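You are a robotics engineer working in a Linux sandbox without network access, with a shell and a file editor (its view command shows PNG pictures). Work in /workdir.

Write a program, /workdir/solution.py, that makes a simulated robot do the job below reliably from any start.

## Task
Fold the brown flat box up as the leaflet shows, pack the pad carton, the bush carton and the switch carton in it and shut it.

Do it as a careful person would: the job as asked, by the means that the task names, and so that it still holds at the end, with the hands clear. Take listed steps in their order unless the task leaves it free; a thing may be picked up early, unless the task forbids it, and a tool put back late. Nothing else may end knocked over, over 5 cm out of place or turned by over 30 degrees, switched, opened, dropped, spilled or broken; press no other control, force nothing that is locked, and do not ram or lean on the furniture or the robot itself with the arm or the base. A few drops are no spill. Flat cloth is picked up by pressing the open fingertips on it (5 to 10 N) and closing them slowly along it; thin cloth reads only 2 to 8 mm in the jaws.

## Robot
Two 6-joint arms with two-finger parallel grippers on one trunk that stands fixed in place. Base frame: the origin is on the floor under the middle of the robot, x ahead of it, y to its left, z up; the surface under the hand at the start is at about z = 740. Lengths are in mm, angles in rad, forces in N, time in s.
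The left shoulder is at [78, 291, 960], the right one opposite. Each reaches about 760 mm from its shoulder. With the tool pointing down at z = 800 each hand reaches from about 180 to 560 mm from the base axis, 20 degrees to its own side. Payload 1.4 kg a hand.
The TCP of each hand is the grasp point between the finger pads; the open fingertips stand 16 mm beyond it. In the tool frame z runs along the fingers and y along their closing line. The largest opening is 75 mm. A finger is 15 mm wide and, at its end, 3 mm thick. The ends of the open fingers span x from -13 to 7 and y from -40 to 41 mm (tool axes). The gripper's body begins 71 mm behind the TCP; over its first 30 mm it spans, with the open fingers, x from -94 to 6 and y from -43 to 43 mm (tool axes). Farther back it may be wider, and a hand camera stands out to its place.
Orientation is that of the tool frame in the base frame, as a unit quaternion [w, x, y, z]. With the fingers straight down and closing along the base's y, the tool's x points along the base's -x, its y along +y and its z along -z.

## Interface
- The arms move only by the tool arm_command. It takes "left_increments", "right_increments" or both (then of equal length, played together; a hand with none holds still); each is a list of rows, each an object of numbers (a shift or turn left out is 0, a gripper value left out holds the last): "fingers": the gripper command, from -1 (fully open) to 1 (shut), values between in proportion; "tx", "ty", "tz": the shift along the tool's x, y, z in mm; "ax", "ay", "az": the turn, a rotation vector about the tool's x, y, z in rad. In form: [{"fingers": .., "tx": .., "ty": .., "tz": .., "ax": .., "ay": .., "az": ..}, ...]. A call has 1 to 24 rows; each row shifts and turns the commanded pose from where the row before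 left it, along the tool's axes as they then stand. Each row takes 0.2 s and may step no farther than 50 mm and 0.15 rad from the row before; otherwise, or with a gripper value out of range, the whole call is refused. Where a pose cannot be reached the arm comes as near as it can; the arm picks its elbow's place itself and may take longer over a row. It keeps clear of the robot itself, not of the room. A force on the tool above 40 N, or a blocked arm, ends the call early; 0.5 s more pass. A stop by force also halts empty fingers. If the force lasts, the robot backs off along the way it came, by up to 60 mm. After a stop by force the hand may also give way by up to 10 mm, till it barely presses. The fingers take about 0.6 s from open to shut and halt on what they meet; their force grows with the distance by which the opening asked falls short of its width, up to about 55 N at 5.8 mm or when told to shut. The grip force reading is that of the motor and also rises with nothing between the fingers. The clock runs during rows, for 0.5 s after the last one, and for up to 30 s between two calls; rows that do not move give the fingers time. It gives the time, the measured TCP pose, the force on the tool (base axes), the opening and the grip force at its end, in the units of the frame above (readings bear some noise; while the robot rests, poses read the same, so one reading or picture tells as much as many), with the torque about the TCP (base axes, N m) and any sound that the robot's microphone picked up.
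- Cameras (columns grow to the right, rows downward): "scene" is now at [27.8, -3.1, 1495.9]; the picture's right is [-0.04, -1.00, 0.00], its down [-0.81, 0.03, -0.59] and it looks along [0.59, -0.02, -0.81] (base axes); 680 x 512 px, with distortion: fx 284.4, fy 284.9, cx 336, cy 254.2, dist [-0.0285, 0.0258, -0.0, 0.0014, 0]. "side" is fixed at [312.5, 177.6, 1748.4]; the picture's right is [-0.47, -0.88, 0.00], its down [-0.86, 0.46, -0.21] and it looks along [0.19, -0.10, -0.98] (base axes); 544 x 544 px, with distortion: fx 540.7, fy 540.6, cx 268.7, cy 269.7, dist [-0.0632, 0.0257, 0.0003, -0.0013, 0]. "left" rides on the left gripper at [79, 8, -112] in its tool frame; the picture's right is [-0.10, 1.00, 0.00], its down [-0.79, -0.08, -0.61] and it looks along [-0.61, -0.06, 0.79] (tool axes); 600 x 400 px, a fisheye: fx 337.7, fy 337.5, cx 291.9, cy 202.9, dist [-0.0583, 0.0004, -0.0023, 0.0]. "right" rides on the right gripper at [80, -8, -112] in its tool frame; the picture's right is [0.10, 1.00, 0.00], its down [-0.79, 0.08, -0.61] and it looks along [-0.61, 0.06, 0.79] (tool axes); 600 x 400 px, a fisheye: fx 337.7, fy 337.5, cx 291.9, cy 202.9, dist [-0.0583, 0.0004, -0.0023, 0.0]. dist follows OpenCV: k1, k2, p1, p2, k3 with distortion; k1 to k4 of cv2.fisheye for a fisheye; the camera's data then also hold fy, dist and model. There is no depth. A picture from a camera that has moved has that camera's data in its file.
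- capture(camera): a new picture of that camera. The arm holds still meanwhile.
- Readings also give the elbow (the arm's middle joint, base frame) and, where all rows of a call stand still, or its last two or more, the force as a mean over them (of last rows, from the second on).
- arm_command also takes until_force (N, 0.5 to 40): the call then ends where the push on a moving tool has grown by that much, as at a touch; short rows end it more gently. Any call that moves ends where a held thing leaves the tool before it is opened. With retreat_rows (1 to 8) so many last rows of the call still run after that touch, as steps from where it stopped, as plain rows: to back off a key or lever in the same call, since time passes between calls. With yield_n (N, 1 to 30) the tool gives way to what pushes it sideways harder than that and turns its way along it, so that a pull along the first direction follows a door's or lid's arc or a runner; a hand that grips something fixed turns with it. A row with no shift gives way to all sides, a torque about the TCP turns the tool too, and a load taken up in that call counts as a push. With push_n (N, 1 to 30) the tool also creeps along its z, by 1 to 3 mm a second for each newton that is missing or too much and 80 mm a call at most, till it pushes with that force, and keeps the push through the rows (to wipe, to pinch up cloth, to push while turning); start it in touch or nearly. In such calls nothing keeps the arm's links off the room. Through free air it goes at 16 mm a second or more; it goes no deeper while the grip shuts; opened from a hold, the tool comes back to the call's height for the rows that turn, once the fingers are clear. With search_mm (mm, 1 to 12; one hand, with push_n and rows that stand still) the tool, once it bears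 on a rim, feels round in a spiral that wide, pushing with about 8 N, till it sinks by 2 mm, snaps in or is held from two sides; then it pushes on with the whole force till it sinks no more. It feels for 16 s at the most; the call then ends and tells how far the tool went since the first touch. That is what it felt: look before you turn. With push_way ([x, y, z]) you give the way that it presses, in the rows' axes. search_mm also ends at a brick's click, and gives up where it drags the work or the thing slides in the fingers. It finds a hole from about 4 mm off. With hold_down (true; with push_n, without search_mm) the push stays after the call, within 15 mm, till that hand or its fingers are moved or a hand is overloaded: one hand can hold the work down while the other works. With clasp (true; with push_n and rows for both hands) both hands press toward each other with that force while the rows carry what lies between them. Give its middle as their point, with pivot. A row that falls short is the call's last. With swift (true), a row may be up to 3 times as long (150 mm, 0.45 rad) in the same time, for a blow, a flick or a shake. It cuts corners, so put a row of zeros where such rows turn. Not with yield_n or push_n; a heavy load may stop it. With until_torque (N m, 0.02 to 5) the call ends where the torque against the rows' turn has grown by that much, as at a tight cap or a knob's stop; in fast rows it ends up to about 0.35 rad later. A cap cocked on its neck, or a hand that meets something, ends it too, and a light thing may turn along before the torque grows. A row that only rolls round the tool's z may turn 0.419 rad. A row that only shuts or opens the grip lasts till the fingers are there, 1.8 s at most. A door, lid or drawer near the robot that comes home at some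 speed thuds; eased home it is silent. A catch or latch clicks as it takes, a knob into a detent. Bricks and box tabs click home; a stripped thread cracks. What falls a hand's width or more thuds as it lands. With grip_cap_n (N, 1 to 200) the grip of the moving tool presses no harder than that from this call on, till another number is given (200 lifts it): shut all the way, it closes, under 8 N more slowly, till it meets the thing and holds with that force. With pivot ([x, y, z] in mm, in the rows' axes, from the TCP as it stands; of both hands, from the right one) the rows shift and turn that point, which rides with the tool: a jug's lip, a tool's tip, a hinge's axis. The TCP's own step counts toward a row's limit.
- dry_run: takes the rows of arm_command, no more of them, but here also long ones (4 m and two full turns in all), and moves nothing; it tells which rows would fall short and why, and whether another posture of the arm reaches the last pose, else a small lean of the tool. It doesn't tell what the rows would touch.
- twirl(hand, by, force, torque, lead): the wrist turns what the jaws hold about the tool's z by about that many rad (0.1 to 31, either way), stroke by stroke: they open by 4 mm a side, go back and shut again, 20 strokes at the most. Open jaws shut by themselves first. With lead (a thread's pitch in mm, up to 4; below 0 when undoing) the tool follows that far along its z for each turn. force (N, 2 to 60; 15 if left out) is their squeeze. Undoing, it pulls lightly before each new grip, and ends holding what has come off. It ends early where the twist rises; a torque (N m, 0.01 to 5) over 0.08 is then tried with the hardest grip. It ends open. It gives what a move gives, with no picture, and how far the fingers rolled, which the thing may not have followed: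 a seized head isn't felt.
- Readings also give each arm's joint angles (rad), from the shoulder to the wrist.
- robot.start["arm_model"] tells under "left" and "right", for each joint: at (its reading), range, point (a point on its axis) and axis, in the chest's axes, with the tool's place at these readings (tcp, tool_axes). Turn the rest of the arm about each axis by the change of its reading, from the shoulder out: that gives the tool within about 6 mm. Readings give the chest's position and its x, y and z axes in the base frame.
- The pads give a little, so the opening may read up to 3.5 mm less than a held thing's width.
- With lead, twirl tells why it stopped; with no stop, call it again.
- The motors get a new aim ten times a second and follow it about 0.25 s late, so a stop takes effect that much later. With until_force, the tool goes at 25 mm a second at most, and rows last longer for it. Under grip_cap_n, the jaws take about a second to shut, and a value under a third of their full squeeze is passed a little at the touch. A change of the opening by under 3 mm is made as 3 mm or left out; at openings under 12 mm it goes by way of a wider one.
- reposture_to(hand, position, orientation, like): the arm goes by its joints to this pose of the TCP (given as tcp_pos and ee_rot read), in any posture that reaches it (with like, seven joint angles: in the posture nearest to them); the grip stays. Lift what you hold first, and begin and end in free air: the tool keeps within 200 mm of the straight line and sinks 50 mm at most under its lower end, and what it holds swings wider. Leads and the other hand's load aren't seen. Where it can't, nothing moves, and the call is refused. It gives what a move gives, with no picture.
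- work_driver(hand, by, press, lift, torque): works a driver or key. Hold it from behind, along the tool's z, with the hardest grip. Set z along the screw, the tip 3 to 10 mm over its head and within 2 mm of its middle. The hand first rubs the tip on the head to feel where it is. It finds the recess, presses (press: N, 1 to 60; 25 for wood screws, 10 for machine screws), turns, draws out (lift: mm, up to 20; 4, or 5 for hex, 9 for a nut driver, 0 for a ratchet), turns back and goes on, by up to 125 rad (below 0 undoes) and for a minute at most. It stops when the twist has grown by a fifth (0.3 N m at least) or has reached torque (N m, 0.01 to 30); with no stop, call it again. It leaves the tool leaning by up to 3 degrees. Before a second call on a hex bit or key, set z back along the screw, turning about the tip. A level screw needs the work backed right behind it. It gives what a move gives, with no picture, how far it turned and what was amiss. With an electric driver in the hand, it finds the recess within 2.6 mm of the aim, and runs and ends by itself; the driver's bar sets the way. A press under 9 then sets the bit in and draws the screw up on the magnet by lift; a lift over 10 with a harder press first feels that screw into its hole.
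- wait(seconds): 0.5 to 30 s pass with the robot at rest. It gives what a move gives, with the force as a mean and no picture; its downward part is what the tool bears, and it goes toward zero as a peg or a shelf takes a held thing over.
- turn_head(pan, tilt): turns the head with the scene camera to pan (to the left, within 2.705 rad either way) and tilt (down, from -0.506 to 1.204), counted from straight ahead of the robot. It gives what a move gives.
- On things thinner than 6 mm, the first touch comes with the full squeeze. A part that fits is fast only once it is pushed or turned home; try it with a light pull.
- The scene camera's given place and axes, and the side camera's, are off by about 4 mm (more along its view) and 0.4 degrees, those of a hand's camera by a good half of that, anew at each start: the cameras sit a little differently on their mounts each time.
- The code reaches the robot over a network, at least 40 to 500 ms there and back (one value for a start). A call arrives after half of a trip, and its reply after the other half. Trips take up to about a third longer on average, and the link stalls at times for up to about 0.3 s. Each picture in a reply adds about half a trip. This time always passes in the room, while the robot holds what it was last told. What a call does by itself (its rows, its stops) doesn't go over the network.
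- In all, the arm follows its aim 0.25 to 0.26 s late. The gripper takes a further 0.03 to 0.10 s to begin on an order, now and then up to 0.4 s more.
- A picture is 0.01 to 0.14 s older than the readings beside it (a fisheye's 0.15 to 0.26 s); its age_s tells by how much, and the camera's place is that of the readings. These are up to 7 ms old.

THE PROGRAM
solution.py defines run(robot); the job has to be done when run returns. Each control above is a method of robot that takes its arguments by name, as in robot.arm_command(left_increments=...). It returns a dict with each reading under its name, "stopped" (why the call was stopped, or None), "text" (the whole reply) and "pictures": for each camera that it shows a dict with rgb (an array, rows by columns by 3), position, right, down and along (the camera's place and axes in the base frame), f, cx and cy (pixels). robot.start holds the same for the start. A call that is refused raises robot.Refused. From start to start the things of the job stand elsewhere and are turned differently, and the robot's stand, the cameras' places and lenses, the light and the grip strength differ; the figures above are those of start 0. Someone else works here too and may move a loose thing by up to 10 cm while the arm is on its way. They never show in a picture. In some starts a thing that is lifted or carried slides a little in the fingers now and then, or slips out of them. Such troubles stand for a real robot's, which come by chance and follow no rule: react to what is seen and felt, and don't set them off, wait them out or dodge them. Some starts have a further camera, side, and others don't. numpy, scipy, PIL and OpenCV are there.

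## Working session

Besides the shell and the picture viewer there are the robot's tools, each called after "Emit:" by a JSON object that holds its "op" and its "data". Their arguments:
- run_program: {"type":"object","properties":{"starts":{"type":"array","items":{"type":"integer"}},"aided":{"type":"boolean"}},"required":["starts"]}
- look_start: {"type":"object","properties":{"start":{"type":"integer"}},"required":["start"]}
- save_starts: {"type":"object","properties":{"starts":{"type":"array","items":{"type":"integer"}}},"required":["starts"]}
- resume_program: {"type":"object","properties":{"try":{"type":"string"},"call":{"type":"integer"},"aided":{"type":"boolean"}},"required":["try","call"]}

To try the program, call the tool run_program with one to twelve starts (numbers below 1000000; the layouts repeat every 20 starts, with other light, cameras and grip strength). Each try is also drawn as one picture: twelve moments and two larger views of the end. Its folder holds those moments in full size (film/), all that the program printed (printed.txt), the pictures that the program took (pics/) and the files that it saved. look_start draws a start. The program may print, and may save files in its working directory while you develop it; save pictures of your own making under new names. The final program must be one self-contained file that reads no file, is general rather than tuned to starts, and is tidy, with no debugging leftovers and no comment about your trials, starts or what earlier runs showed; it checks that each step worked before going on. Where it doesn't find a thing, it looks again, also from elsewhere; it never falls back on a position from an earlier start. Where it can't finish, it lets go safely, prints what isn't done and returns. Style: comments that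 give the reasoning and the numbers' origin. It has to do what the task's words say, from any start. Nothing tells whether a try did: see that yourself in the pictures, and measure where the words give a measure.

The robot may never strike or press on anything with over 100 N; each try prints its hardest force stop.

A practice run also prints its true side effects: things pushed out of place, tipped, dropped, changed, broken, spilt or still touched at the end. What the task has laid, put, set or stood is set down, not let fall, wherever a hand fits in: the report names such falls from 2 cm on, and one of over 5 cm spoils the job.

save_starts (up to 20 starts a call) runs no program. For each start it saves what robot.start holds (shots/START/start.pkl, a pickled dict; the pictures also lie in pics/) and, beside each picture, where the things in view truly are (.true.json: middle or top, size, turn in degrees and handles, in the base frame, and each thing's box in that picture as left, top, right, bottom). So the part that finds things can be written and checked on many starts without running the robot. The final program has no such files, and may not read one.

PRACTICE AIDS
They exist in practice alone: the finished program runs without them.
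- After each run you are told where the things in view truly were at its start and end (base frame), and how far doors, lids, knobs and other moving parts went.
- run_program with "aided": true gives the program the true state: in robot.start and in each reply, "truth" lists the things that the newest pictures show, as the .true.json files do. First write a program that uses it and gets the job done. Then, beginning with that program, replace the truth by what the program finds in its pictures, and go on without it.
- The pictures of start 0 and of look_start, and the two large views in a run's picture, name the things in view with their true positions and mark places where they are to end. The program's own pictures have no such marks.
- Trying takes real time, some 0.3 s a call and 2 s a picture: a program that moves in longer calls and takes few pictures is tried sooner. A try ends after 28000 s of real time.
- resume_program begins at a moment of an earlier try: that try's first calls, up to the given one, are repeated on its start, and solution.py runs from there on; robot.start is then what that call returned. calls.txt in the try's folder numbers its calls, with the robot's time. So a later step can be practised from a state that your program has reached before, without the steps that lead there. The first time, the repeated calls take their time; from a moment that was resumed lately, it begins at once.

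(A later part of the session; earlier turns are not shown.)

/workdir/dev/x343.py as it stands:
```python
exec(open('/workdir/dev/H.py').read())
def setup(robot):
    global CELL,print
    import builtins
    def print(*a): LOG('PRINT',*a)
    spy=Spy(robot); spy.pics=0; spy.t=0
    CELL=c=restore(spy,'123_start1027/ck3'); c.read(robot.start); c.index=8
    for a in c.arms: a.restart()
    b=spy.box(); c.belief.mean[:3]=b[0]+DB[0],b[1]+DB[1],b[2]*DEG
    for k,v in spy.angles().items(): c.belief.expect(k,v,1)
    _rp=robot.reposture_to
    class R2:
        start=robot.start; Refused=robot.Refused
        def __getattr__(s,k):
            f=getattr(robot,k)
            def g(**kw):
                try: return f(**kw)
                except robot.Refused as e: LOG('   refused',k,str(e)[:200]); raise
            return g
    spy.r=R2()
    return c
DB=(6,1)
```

```bash
cd /workdir; cat runs/125_start1027/log.txt | cut -c1-170 | head -90
```

```text
   refused reposture_to it found no way there; nothing moved
   refused reposture_to it found no way there; nothing moved
back_off:129 f e[-1,-2,-2] o42 L7 F[-2,2,-1] #60 box [362, 4, 742] 179.0 t0 front=52 top=58 inner=54 s+=89 s-=91 e++=87 e+-=88 e-+=87 pad[445, 377, 748, -62, 0] bush[491,
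back_off:129 b e[-1,1,-6] o20 L8 F[0,0,-1] #61 box [362, 1, 741] 179.0 t0 
back_off:131 f e[5,3,-7] o42 L9 F[2,1,-2] b e[0,0,3] o20 L7 F[2,-1,0] #62 
sights:190 f e[0,2,-1] o42 L1 F[4,1,-1] b e[0,-1,-5] o20 L4 F[-1,0,2] #65 
   fit p66 227 dbox [6.9 2.2] 1.0 front:0/52 top:0/58 inner:0/54
sights:199 f e[-1,-2,-2] o74 L4 F[0,0,2] #67 
sights:201 f e[2,1,-1] o74 L3 F[2,1,-2] #70 
sights:199 b e[-4,0,-1] o75 L6 F[-1,0,1] #71 
sights:201 b e[2,1,-5] o75 L2 F[3,-1,-1] #74 e--=90
   scan {'front': (54, 51.8), 'top': (54, 57.9), 'inner': (54, 54.1)}
   fit p72 330 dbox [8.  2.3] 0.8 top:55/58 e--:0/90
   fit p72 158 dbox [6.6 0.2] 0.9 e--:0/90
   fit p72 157 dbox [6.8 1.2] 0.9 e--:0/90
the tabs have not clicked home
back_off:129 f e[1,1,0] o74 L4 F[0,1,-1] #75 
back_off:129 b e[0,-1,-6] o75 L6 F[0,0,-1] #76 
back_off:131 f e[4,1,-2] o74 L5 F[1,0,-1] b e[1,0,-1] o75 L4 F[1,-1,1] #77 
__init__:91 b e[-1,0,-1] o0 L6 F[2,1,0] #78 
   fit p79 149 dbox [7.9 3.3] 1.3 inner:50/54 e--:0/90
press:97 b e[-7,0,5] o0 L86 F[2,4,27] #81 box [363, 2, 741] 179.0 t0 
raise_bent_strip:176 f e[3,-5,-8] o50 L11 F[-1,-4,-1] #83 front=73
seat_tabs:184 f e[3,-2,-7] o44 L6 F[0,-2,3] #84 front=78 top=51 inner=74 s+=91 e+-=93
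seat_tabs:184 b e[-8,0,5] o0 L87 F[3,4,24] #88 front=82 top=56 e+-=90
seat_tabs:184 f e[3,-2,-7] o41 L5 F[0,-2,2] #89 
seat_tabs:184 f e[3,-2,-7] o41 L5 F[0,-2,2] #89 
seat_tabs:184 f e[3,-2,-7] o38 L12 F[2,-4,2] #90 front=84 top=62
seat_tabs:184 f e[4,0,-7] o34 L23 F[2,-6,1] #91 front=87 top=70 s+=89
seat_tabs:184 b e[-9,-2,5] o0 L88 F[1,3,24] #95 box [362, 4, 741] 180.0 t0 top=78 inner=76
seat_tabs:184 f e[5,-2,-7] o28 L39 F[3,-9,-1] #96 front=90
seat_tabs:184 f e[5,-2,-7] o28 L39 F[3,-9,-1] #96 
seat_tabs:187 f e[5,0,-6] o29 L31 F[2,-7,0] #97 top=80 inner=79
   ! 98 stopped in row 2 (right hand): the force on the tool passed its limit at 40 N (the readings are from after the stop); the commanded pose is now the measured one
   refused reposture_to it found no way there; nothing moved
   refused reposture_to it found no way there; nothing moved
seat_tabs:187 f e[4,-1,-1] o32 L0 F[-3,2,-1] #100 box [363, 4, 741] 180.0 t0 front=88 top=77 inner=85
PRINT roll the front wall over: stopped in row 2 (right hand): the force on the tool passed its limit at 40 N (the readings are from after the stop); the commanded pose i
back_off:129 f e[-4,4,-16] o53 L22 F[0,0,-6] #101 box [370, 29, 824] -177.0 t59 front=25 top=39 inner=60 back=42 lid=13
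   ! 102 right hand out of reach, approached as far as the arm can: row 12 (row 12: the arm would meet the other arm; short by 37.0 mm and 0.0 rad)
   refused reposture_to it found no way there; nothing moved
back_off:129 b e[-4,-1,-41] o20 L1 F[-1,0,1] #104 box [362, 18, 842] -177.0 t39 front=44 top=42 inner=59 back=23 lid=3
sights:190 f e[1,0,-2] o53 L2 F[1,0,-1] b e[1,2,-5] o20 L1 F[3,-2,-2] #105 box [303, 379, 866] -153.0 t40 front=38 back=20
   fit p107 0 dbox [  66.9 -375.7] -26.7 front:53/38 top:60/41 inner:50/58 back:0/20 e--:0/90
   fit p107 0 dbox [59. 58.] -21.7 front:53/38 top:60/41 inner:50/58 back:0/20 e--:0/90
sights:199 f e[-1,1,1] o75 L2 F[-3,-1,2] #108 box [301, 396, 750] -156.0 t5 front=42 top=46 inner=54 back=14 lid=-1
sights:201 f e[1,1,0] o75 L2 F[2,0,-1] #111 box [301, 395, 751] -156.0 t5 
sights:199 b e[103,848,23] o20 L1 F[1,0,0] #111 
PRINT roll the front wall over: the right arm cannot reach [323. 431. 922.]
back_off:129 f e[0,1,0] o75 L4 F[0,0,-2] #112 
back_off:129 b e[-1,0,-5] o40 L6 F[1,0,-1] #113 
back_off:131 f e[0,0,-1] o75 L4 F[-1,0,1] b e[3,0,-4] o40 L3 F[2,-1,-2] #114 
drag:267 f e[-1,0,1] o0 L5 F[2,1,0] #115 
   fit p116 0 dbox [61. 43.] -18.7 front:53/42 top:60/46 inner:50/54 back:0/13 e--:0/90
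   fit p116 0 dbox [61. 43.] -18.7 front:53/42 top:60/46 inner:50/54 back:0/13 e--:0/90
   fit p118 0 dbox [61. 43.] -18.7 front:53/42 top:60/46 inner:50/54 back:0/13 e--:0/90
PRINT roll the front wall over: the box is not where it was
back_off:129 f e[3,1,-1] o20 L7 F[1,-1,-1] #119 
back_off:129 b e[-2,1,-4] o60 L5 F[1,-1,-1] #120 
back_off:131 f e[2,1,0] o20 L3 F[-3,-1,1] b e[3,-1,-5] o60 L3 F[2,1,-1] #121 
sights:190 f e[2,1,0] o20 L3 F[-2,-1,1] b e[3,-1,-5] o60 L3 F[2,-1,-1] #122 
   fit p123 0 dbox [61. 43.] -18.7 front:53/42 top:60/46 inner:50/54 back:0/13 e--:0/90
   fit p123 200 dbox [7.6 4.9] 1.7 top:52/46 inner:47/54 back:0/13 s-:93/91 e--:0/90
sights:199 f e[-1,2,1] o75 L2 F[-2,0,2] #124 
sights:201 f e[0,0,0] o75 L1 F[4,0,-1] #127 
sights:199 b e[0,0,6] o75 L11 F[5,6,0] #128 
sights:201 b e[1,-1,-5] o75 L2 F[2,-2,-2] #132 
   scan {'front': (42, 41.6), 'top': (48, 46.4), 'inner': (48, 53.8)}
   fit p129 204 dbox [7.8 4.5] 2.1 inner:50/54 back:1/13 s-:93/91 e--:0/90
   fit p129 105 dbox [11.6  4.5] 1.8 inner:51/54 back:1/13 s-:93/91 e--:0/90
   fit p129 0 dbox [11.6  4.5] 1.8 inner:51/54 back:1/13 s-:93/91 e--:0/90
PRINT roll the front wall over: the tabs have not clicked home
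back_off:129 f e[0,1,-1] o75 L6 F[0,0,-2] #133 
back_off:129 b e[-2,0,-3] o75 L5 F[0,0,-1] #134 
back_off:131 f e[-1,0,0] o75 L5 F[-1,-2,1] b e[3,-2,-4] o75 L3 F[2,-2,-2] #135 
drag:267 f e[1,0,-1] o0 L4 F[0,0,1] #136 
   fit p137 0 dbox [11.6  4.5] 1.8 inner:51/54 back:1/13 s-:93/91 e--:0/90
   fit p137 0 dbox [11.6  4.5] 1.8 inner:51/54 back:1/13 s-:93/91 e--:0/90
   fit p139 177 dbox [7.6 4.4] 2.3 inner:51/54 back:1/13 s-:94/91 e--:0/90
drag:271 f e[-1,0,7] o0 L24 F[0,0,18] #140 box [301, 396, 750] -156.0 t4 
drag:279 f e[-9,-25,12] o0 L54 F[-1,-8,15] #142 box [351, 45, 750] 126.0 t5 front=46 back=11 s-=85 pad[405, -82, 748, -99, 0]
drag:287 f e[-3,-6,11] o0 L56 F[-2,-8,16] #143 box [355, 24, 750] 125.0 t5  pad[407, -103, 748, -98, 0]
drag:287 f e[-3,-5,11] o0 L64 F[-1,-8,16] #144 box [356, 23, 750] 124.0 t5 
drag:287 f e[0,9,11] o0 L55 F[-2,-8,9] #145 box [360, 7, 750] 123.0 t5  pad[410, -119, 748, -97, 0]
drag:287 f e[1,13,11] o0 L47 F[-2,-3,15] #146 box [360, 4, 750] 123.0 t5 
drag:289 f e[0,-4,-2] o0 L8 F[1,-3,-2] #147 box [359, 4, 760] 123.0 t12 
   fit p148 0 dbox [ 9. -4.] 57.0 front:40/46 back:1/13 s-:94/85 e--:0/90
   fit p150 0 dbox [ 8.9 -3.8] 57.0 front:40/46 back:1/13 s-:94/85 e--:0/90
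bring:307 f e[2,-2,-2] o0 L2 F[2,2,-1] b e[2,1,-4] o75 L3 F[0,0,0] #152 box [359, 4, 761] 123.0 t12 
   fit p153 0 dbox [ 8.9 -3.8] 57.0 front:40/46 back:1/13 s-:94/85
```

```bash
cd /workdir && ls && wc -l src/* && cat build.sh && cat solution.py | head -50
```

```text
build.sh
dev
log.txt
pics
runs
shots
solution.py
src
start0
tab.py
tab2.py
    57 src/a_head.py
    92 src/b_camera.py
   214 src/c_box.py
   117 src/d_belief.py
   218 src/e_arm.py
   133 src/f_find.py
   216 src/g_cell.py
   312 src/h_moves.py
   415 src/i_fold.py
   246 src/j_pack.py
   145 src/k_shut.py
    80 src/z_main.py
  2245 total
cat /workdir/src/*.py > /workdir/solution.py
exec(open('/workdir/dev/x343.py').read())
def run(robot):
    c=setup(robot)
    def go(c):
        for k in STRIP: c.belief.expect(k,0,1)
        c.restart(c.arms,True)
        c.back_off()
        try: check_front(c)
        except Trouble as t: LOG(t); c.back_off()
        what,work,check=next(itertools.islice(job(c),8,None))
        LOG('RESULT',attempt(c,what,work,check))
    guarded(go,c)
```

```bash
cd /workdir && cat src/i_fold.py
```

```text
# ---------------------------------------------------------------- folding the tray

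# The least angles at which the creases have to rest. A side that leans out holds its ears up under
# the top, an ear that stands out jams the wall that is raised against it, and a wing lands on the
# side instead of going in behind it. The flap only needs a start.
LEAST = {"side": 84, "ear": 84, "wing": 72, "flap": 55}


def is_folded(cell, crease):
    return cell.belief.angle(crease) >= LEAST[crease if crease in LEAST else crease[0]]


def check_creases(cell, creases, *groups):
    """Measures these groups of creases, or else these creases one by one, and checks the latter."""
    cell.inspect(*groups or [[crease] for crease in creases])
    for crease in creases:
        if not is_folded(cell, crease):
            raise Trouble(f"{crease} stands at {cell.belief.angle(crease):.0f} degrees")


def work_places(cell):
    """Where the flat blank lies for its far side, its near side, the ears and front, and the back.

    Both arms reach its middle at about 370. The far side has to stay clear of the leaflet, the
    near side's edge (152 from the middle) has to lie on the bench, and so has most of the base.
    """
    edge = cell.bench_edge
    return {"far": cell.place(max(335, edge + 75), 30), "near": cell.place(max(385, edge + 170), 30),
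            "front": cell.place(368), "back": cell.place(385, 0, 15)}


def overfold_side(cell, sweep, start, top):
    """Takes a side from start up and over to top, holds it there and lets it come back upright."""
    arm, crease = sweep.arm, sweep.crease
    depth = min(12, crease.at(51, start)[2] - TABLE - 1.5)

    def on_pad(angle):
        return crease.at(51, angle) + sweep.axes[:, 2] * np.interp(angle, (25, 70), (depth, 14))

    def push(angle):
        """The pad's friction lets its push on the edge point 25 degrees above level at the most.

        A further push toward the crease turns nothing, but keeps the pad from sliding off.
        """
        rise = 25 - 0.4 * max(0, angle - 30)
        lever = np.interp(angle, (65, 80), (51, 45)) * np.sin((angle + rise) * DEG)
        inward = np.interp(angle, (48, 84), (2.5, 0))
        return 0.9 * YIELD_TORQUE / lever * crease.way(180 - rise) - inward * crease.way(angle)

    cell.go(arm, sweep.step(on_pad(start) + crease.way() * 7, speed=60),
            sweep.step(on_pad(start), push(start), 40))
    for angle in (30, 48, 66, 84):
        if angle > start:
            sweep.to(angle, on_pad(angle), push(angle), (0.6, 0))
    radius = np.clip(sweep.reached()[0], 30, 38)

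    def tip(angle, torque, turn=90):
        return crease.at(radius, angle), crease.way(angle + turn) * torque / radius

    for angle in (102, 120, 137):
        sweep.to(angle, *tip(angle, 0.95 * YIELD_TORQUE), (0.6, 0))
    # From 136 degrees on the ears meet the flat walls and bend back, which takes ever more torque.
    for torque in range(220, 571, 70):
        angle = max(angle + 0.7, sweep.reached()[1] + 1)
        cell.go(arm, sweep.step(*tip(angle, torque, 100)))
        if sweep.reached()[1] > top:
            break
    cell.pause(12)
    cell.go(arm, sweep.step(*tip(angle, YIELD_TORQUE)),
            *[sweep.step(*tip(back, YIELD_TORQUE * max(0, back - 90) / 60), 100)
              for back in (135, 119, 103, 88, 72)],
            sweep.step(crease.at(35, 70) + crease.plane(5, 50)))


def fold_side(cell, which):
    """The back hand holds the base down in line with the push, and the front hand folds."""
    near, arm = which == "near", cell.front
    sx = cell.mirror if near else -cell.mirror
    name = ("side", sx)
    if is_folded(cell, name):
        return
    bring(cell, work_places(cell)[which])
    cell.park(arm)
    hold = Hold(cell, cell.back, (-40 * sx, 47), stance(cell, *(95, 21) if near else (110, 16)), 50)
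    crease = Crease(cell, 101.5 * sx, -28, (sx, 0))
    # Pitched, the hand's body stays on its own arm's side of the holding hand.
    axes, start = crease.hand(6, cell.way(0, -1), -30), cell.belief.angle(name)
    sweep = Sweep(cell, arm, crease, axes, crease.pad_corner(axes, 50), 0.5)
    if start < 9:
        # On the near side, an upright hand gives least under the push and the lift together.
        spot, pitch = (-15, 0) if near else (-25, -30)
        start = flick(cell, Crease(cell, 101.5 * sx, spot, (sx, 0)), crease.hand(6, cell.way(0, -1), pitch),
                      50, 50.9, 7, (10, 23, 38), hold)
        cell.go(arm, sweep.step(crease.at(60, start)))
    else:
        cell.go(arm, arm.off(sweep.step(crease.at(58, start), opening=50), UP * 70))
        cell.look(arm)
        hold.press(17, crease.way() * 2)
    overfold_side(cell, sweep, start, 148 if start < 60 else 152)
    hold.leave()
    cell.belief.expect(name, 87, 5)
    for sy in (1, -1):
        cell.belief.expect(("ear", sx, sy), -30, 15)
    cell.belief.shaken(5, 1)


def fold_ears(cell, sy):
    """Each arm folds the two ears at its own end, while the other holds the blank's other end."""
    arm = cell.back if sy > 0 else cell.front
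    bring(cell, work_places(cell)["front"])
    cell.park(arm)
    hold = Hold(cell, cell.other(arm), (0, -160 if sy > 0 else 200), stance(cell, 180 + 80 * sy, 12), 70)
    hold.press(15)
    for sx in (cell.mirror, -cell.mirror):
        name = ("ear", sx, sy)
        if not is_folded(cell, name):
            roll_over(cell, arm, name, (131.5 * sx, 68 * sy), (0, sy), (sx, 0), 41, 166, 6, (0, -10, 10))
    hold.leave()


class FrontWall(Crease):
    """The front hand's poses as it rolls the front wall over the ears, with its fingers as a fork.

    Each is given by a fingertip's place in mm out and up from the crease, the hand's slant, the
    opening, and the force outward and upward that the creases then need.
    """

    # First the inner fingertip bends the inner wall down.
    BEND = [(0, 84, 20, 4, -2, 0), (-10, 84, 25, 44, -3, -1), (-20, 75, 30, 46, -3, -3),
            (-24, 63, 35, 44, -1, -5), (-23, 52, 35, 38, 0, -8)]
    # Then the hand rights itself about the outer fingertip, which keeps the front wall upright.
    PIVOT = [(37, 45, -3, -7), (30, 42, -3, -6), (23, 39, -4, -5), (12, 34, -5, -4), (0, 29, -6, -3)]
    # It leans on inward, so that the inner fingertip lifts the tabs over the floor as it shuts.
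    TUCK = [(-8, 30, -5, -1), (-15, 32, -4, 0), (-15, 26, -4, 0), (-15, 21, -4, 0)]

    def __init__(self, cell):
        super().__init__(cell, 0, -71.5, (0, -1))

    def step(self, out, up, slant, opening, force_out=0.0, force_up=0.0, outer=True, depth=0.0):
        axes = self.hand(slant)
        point = self.fingertip(axes, opening, outer) - UP * depth
        return Step(self.hinge + self.plane(out, up), axes, point, opening,
                    self.plane(force_out, force_up), 60 if outer else 100)

    def under_edge(self, angle, force=0.0, gap=0.0):
        """The flat strip's edge lies on the back of the shut fingers, 22 mm above their end."""
        cos, sin = np.cos(angle * DEG), np.sin(angle * DEG)
        return self.step(106 * cos + 0.5 + gap, 106 * sin - 20.7, 20, 4, -force * sin, force * cos, False)

    def behind_wall(self, angle, force=0.0, gap=0.0):
        """The outer fingertip on the wall. The inner one is over the strip, however that is bent."""
        return self.step(30 * np.cos(angle * DEG) + CARD / 2 + gap, 30 * np.sin(angle * DEG), 60, 55, -force)

    def astride(self, *row, gap=0.0, depth=31.0):
        """The outer finger's pad on the upright wall's top edge."""
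        return self.step(CARD / 2 + gap, 52.5, *row, depth=depth)

    def squeeze(self, force, slant, down=0.0, depth=31.0):
        step = replace(self.astride(slant, 10 - slant / 2, -4, -down, depth=depth), opening=0)
        self.cell.go(self.cell.front, step, step, grip_cap_n=force)


def bend_strip(cell, wall, start):
    """Raises the flat strip from this angle and bends its top. The fingers need a call for each row."""
    arm = cell.front
    cell.go(arm, wall.step(112, 80, 10, 40, outer=False), wall.under_edge(start + 20, gap=30),
            wall.under_edge(start, gap=10), wall.under_edge(start),
            *[wall.under_edge(*row) for row in ((35, 0.8), (50, 1.3), (65, 1.5), (80, 1.6))
              if row[0] > start])
    for row in wall.BEND:
        cell.go(arm, wall.step(*row, outer=False))


def raise_bent_strip(cell, wall, start):
    arm, far = cell.front, wall.behind_wall(start, gap=70)
    cell.go(arm, arm.off(far, UP * 80), far, wall.behind_wall(start, gap=8),
            *[wall.behind_wall(angle, 2.5) for angle in (65, 78, 90) if angle > start],
            wall.step(CARD / 2, 25, 48, 50, -3, -3))


def seat_tabs(cell, wall):
    arm = cell.front
    for row in wall.PIVOT:
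        cell.go(arm, wall.step(CARD / 2, 23, *row))
    for depth, force in ((31, 35), (35, 45), (35, 55)):
        for row in wall.TUCK:
            cell.go(arm, wall.astride(*row, depth=depth))
        cell.grip(arm, wall.astride(-15, 17, -4, depth=depth), force, 5)
        # Over their slots the tabs leave the slanted jaws 14 mm open. Else they have stuck on the
        # floor, and righting the hand in a firm grip shears the inner wall up and frees them.
        for slant, widest in ((-10, 15.5), (-5, 13.5)):
            if arm.opening < widest:
                break
            wall.squeeze(55, slant, depth=depth)
        # In a light grip, the top's spring and a push down take them home.
        for slant, down in ((-8, 3), (0, 6), (0, 11), (0, 18), (0, 0)):
            if down < 10 or (arm.opening < 12 and (down < 15 or cell.clicks < 2)):
                wall.squeeze(10, slant, down, depth)
        if cell.clicks >= 2:
            break


def fold_front(cell):
    if cell.clicks:
        return
    arm, wall = cell.front, FrontWall(cell)
    angle, bent = cell.belief.angle("front"), cell.belief.angle("top") + cell.belief.angle("inner")
    bring(cell, work_places(cell)["front"])
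    hold = Hold(cell, cell.back, (0, 30), cell.back.easy_axes(cell.at(0, 30), 22, -62), 0)
    if strip_is_flat(cell):
        # Front wall, top and inner wall rise as one strip, as the innermost crease takes most torque.
        start = flick(cell, wall, wall.hand(6), 40, 105.5, 4, (6, 14, 24, 32, 40, 48, 55), hold)
        bend_strip(cell, wall, start - 3)
    else:
        cell.look(cell.back)
        hold.press(16)
        if bent < 35:
            bend_strip(cell, wall, angle + bent / 2 - 3)
        else:
            raise_bent_strip(cell, wall, angle)
    seat_tabs(cell, wall)
    cell.go(arm, *[wall.astride(0, 30, gap=10)] * 2, wall.step(11, 90, 0, 30), grip_cap_n=200)
    hold.leave()


def check_front(cell):
    """The tabs click as they go home. Without that the wall springs back out."""
    if not cell.clicks:
        cell.inspect(STRIP)
        raise Trouble("the tabs have not clicked home")
    # Once home, they square the sides and the ears, too.
    for name in [*STRIP, ("side", 1), ("side", -1), ("ear", 1, -1), ("ear", -1, -1)]:
        cell.belief.expect(name, {"top": 83, "inner": 97}.get(name, 90), 0.5)
    cell.park()
    cell.survey()


# ---------------------------------------------------------------- folding the lid

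class Handle:
    """The front hand holds the box by its doubled front wall, to move it and to hold it down."""

    def __init__(self, cell):
        self.cell, self.arm = cell, cell.front
        cell.go(self.arm, self.arm.off(self.step(opening=40), UP * 80))
        cell.look(self.arm)
        cell.go(self.arm, self.step(speed=80))
        cell.grip(self.arm, self.step(), 25, 5)
        self.pose = self.step()

    def step(self, **changes):
        """Toward the far side, the hand leaves the near side to its camera and clears the plate."""
        cell, near = self.cell, self.cell.mirror
        return Step(cell.at(-55 * near, -67.9, 24), hand_axes(-UP, cell.way(near, 0)), **changes)

    def moved(self, turn, pivot, shift=ZERO, **changes):
        return Step(pivot + turn @ (self.pose.at - pivot) + shift, turn @ self.pose.axes, **changes)

    def press(self):
        self.cell.go(self.arm, replace(self.pose, speed=30), replace(self.pose, force=-UP * 8, speed=60))

    def carry(self, goal):
        belief, middle = self.cell.belief, self.cell.at(0, 0)
        end = self.moved(rot(UP * wrap(goal[2] - belief.mean[2])), middle, vec(*goal[:2], TABLE) - middle)
        self.cell.go(self.arm, replace(self.pose, speed=60),
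                     replace(self.pose, at=self.pose.at + UP * 8, speed=60),
                     replace(end, at=end.at + UP * 8, speed=100))
        self.pose, belief.mean[:3] = end, goal
        belief.shaken(4, 2)
        self.press()
        if self.arm.opening < 5:
            raise Trouble("the box slipped out of the fingers")

    def let_go(self):
        self.cell.go(self.arm, replace(self.pose, speed=60), *[replace(self.pose, opening=30)] * 2,
                     self.arm.off(self.pose, UP * 70))
        self.cell.belief.shaken(2, 1)


class Lid(Crease):
    """The back wall, the lid and its flap as a chain. Their angles all count from the level."""

    def __init__(self, cell):
        super().__init__(cell, 0, 71.5, (0, 1))

    def angles(self):
        return np.cumsum([self.cell.belief.angle(name) for name in ("back", "lid", "flap")])

    def expect(self, *angles):
        for name, angle in zip(("back", "lid", "flap"), np.diff(np.r_[0, angles])):
            self.cell.belief.expect(name, angle, 6)

    def along(self, back, lid, length=133.0):
        return self.hinge + 51 * self.way(back) + length * self.way(lid)

    def by_flap(self, back, lid, flap, opening=0, pull=0.0, lift=0.0, out=18.0, shift=ZERO):
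        """The back hand on the flap. It comes from 28 degrees nearer, as its wrist needs that."""
        near = self.cell.way(self.cell.mirror, 0)
        return Step(self.along(back, lid) + out * self.way(flap) + shift,
                    hand_axes(-lean(self.way(flap), near, 28), near), TIP, opening,
                    pull * self.way(lid) + lift * self.way(lid + 90), 100)

    def take_flap(self, *angles, shift=ZERO):
        arm = self.cell.back
        self.cell.go(arm, replace(self.by_flap(*angles, 70, out=90, shift=shift), speed=FAST),
                     self.by_flap(*angles, 70, shift=shift), self.by_flap(*angles, 20, shift=shift))
        self.cell.grip(arm, self.by_flap(*angles, shift=shift), 200, 1)

    def leave_flap(self, *angles):
        arm = self.cell.back
        held = arm.opening > 1
        self.cell.go(arm, self.by_flap(*angles), *[self.by_flap(*angles, 35)] * 2,
                     self.by_flap(*angles, 35, out=80))
        self.expect(*angles)
        self.cell.look(arm)
        self.cell.park(arm)
        if not held:
            raise Trouble("the flap slipped out of the fingers")


def is_raised(cell):
    """From 50 degrees on, a hand can get at the lid's wings."""
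    return Lid(cell).angles()[1] > 50


def tip_up_flap(cell, handle, lid):
    """Tips the box onto its front edge, which lifts the flap off the bench into the other hand."""
    pivot = cell.at(0, -73)

    def tipped(angle):
        turn = rot(cell.way(1, 0) * angle * DEG)
        return handle.moved(turn, pivot, speed=100), pivot + turn @ (lid.hinge - pivot) - lid.hinge

    cell.go(cell.front, *[tipped(angle)[0] for angle in (0, 8, 16, 24, 32)])
    # Under their own weight the back wall and the lid sag by 4 and 2 degrees.
    lid.take_flap(28, 26, 31, shift=tipped(32)[1])
    cell.move({cell.front: [tipped(angle)[0] for angle in (24, 16, 8, 0)],
               cell.back: [lid.by_flap(28, 30, 31, shift=tipped(angle)[1]) for angle in (24, 16, 8, 0)]})
    handle.press()


def raise_back(cell):
    if is_raised(cell):
        return
    handle, lid, arm = Handle(cell), Lid(cell), cell.back
    handle.carry(work_places(cell)["back"])
    cell.sees_box()
    if lid.angles()[1] < 20:
        tip_up_flap(cell, handle, lid)
    else:
        lid.take_flap(*lid.angles())
    cell.go(arm, *[lid.by_flap(back, back + 9, back + 3, pull=1.5, lift=0.8)
                   for back in (35, 48, 60, 72, 82, 90)])
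    cell.pause(3)
    # With the lid kept upright, pushing it down swings the back wall out and so folds the lid's crease.
    cell.go(arm, *[lid.by_flap(back, 100, 94, pull=pull, lift=1)
                   for back, pull in ((75, 0), (60, -1), (45, -2.5), (28, -4))])
    cell.pause(3)
    cell.go(arm, lid.by_flap(33, 88, 88, pull=-2))
    lid.leave_flap(42, 68, 70)
    handle.let_go()


def check_back(cell):
    cell.inspect(COVER, ["flap"])
    if not is_raised(cell):
        raise Trouble("the lid has not stayed up")


def fold_wings(cell):
    """The box is turned so that the back hand reaches each wing along its crease."""
    handle = Handle(cell)
    for sx, place in ((cell.mirror, cell.place(388, 98, -21)), (-cell.mirror, cell.place(380, 100, -33))):
        if not is_folded(cell, ("wing", sx)):
            handle.carry(place)
            roll_over(cell, cell.back, ("wing", sx), (97 * sx, 224), (sx, 0), (0, 1), 31, 168, 10)
            cell.belief.expect("flap", -6, 6)  # the rolling fingers brush it backward
    cell.park(cell.back)
    handle.carry(packing_place(cell))
    handle.let_go()


def fold_flap(cell):
    """The lid is lowered while the hand rolls the flap over, as the wrist cannot follow it otherwise."""
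    handle, lid, arm = Handle(cell), Lid(cell), cell.back
    if not is_folded(cell, "flap"):
        handle.carry(cell.place(395, 0, 18))
        cell.sees_box()
        start, top = lid.angles(), vec(20, 32, 160)
        lid.take_flap(*start)
        cell.go(arm, *[lid.by_flap(*start + (top - start) * share, lift=-1.2 * share)
                       for share in np.arange(1, 9) / 8])
        cell.pause(5)
        rest = vec(23, 44, 44 + springback(top[2] - top[1]) + 2)
        cell.go(arm, *[lid.by_flap(*angles) for angles in np.linspace(top, rest, 5)[1:]])
        lid.leave_flap(*rest)
    handle.carry(packing_place(cell))
    handle.let_go()


def packing_place(cell):
    """Within both arms' reach with upright hands, and wholly on the bench."""
    return cell.place(max(368, cell.bench_edge + 110))


def put_box_back(cell):
    """Gives whether the box had been moved from there."""
    if lies_at(cell, packing_place(cell), 25, 8):
        return False
    handle = Handle(cell)
    handle.carry(packing_place(cell))
    handle.let_go()
    return True
```

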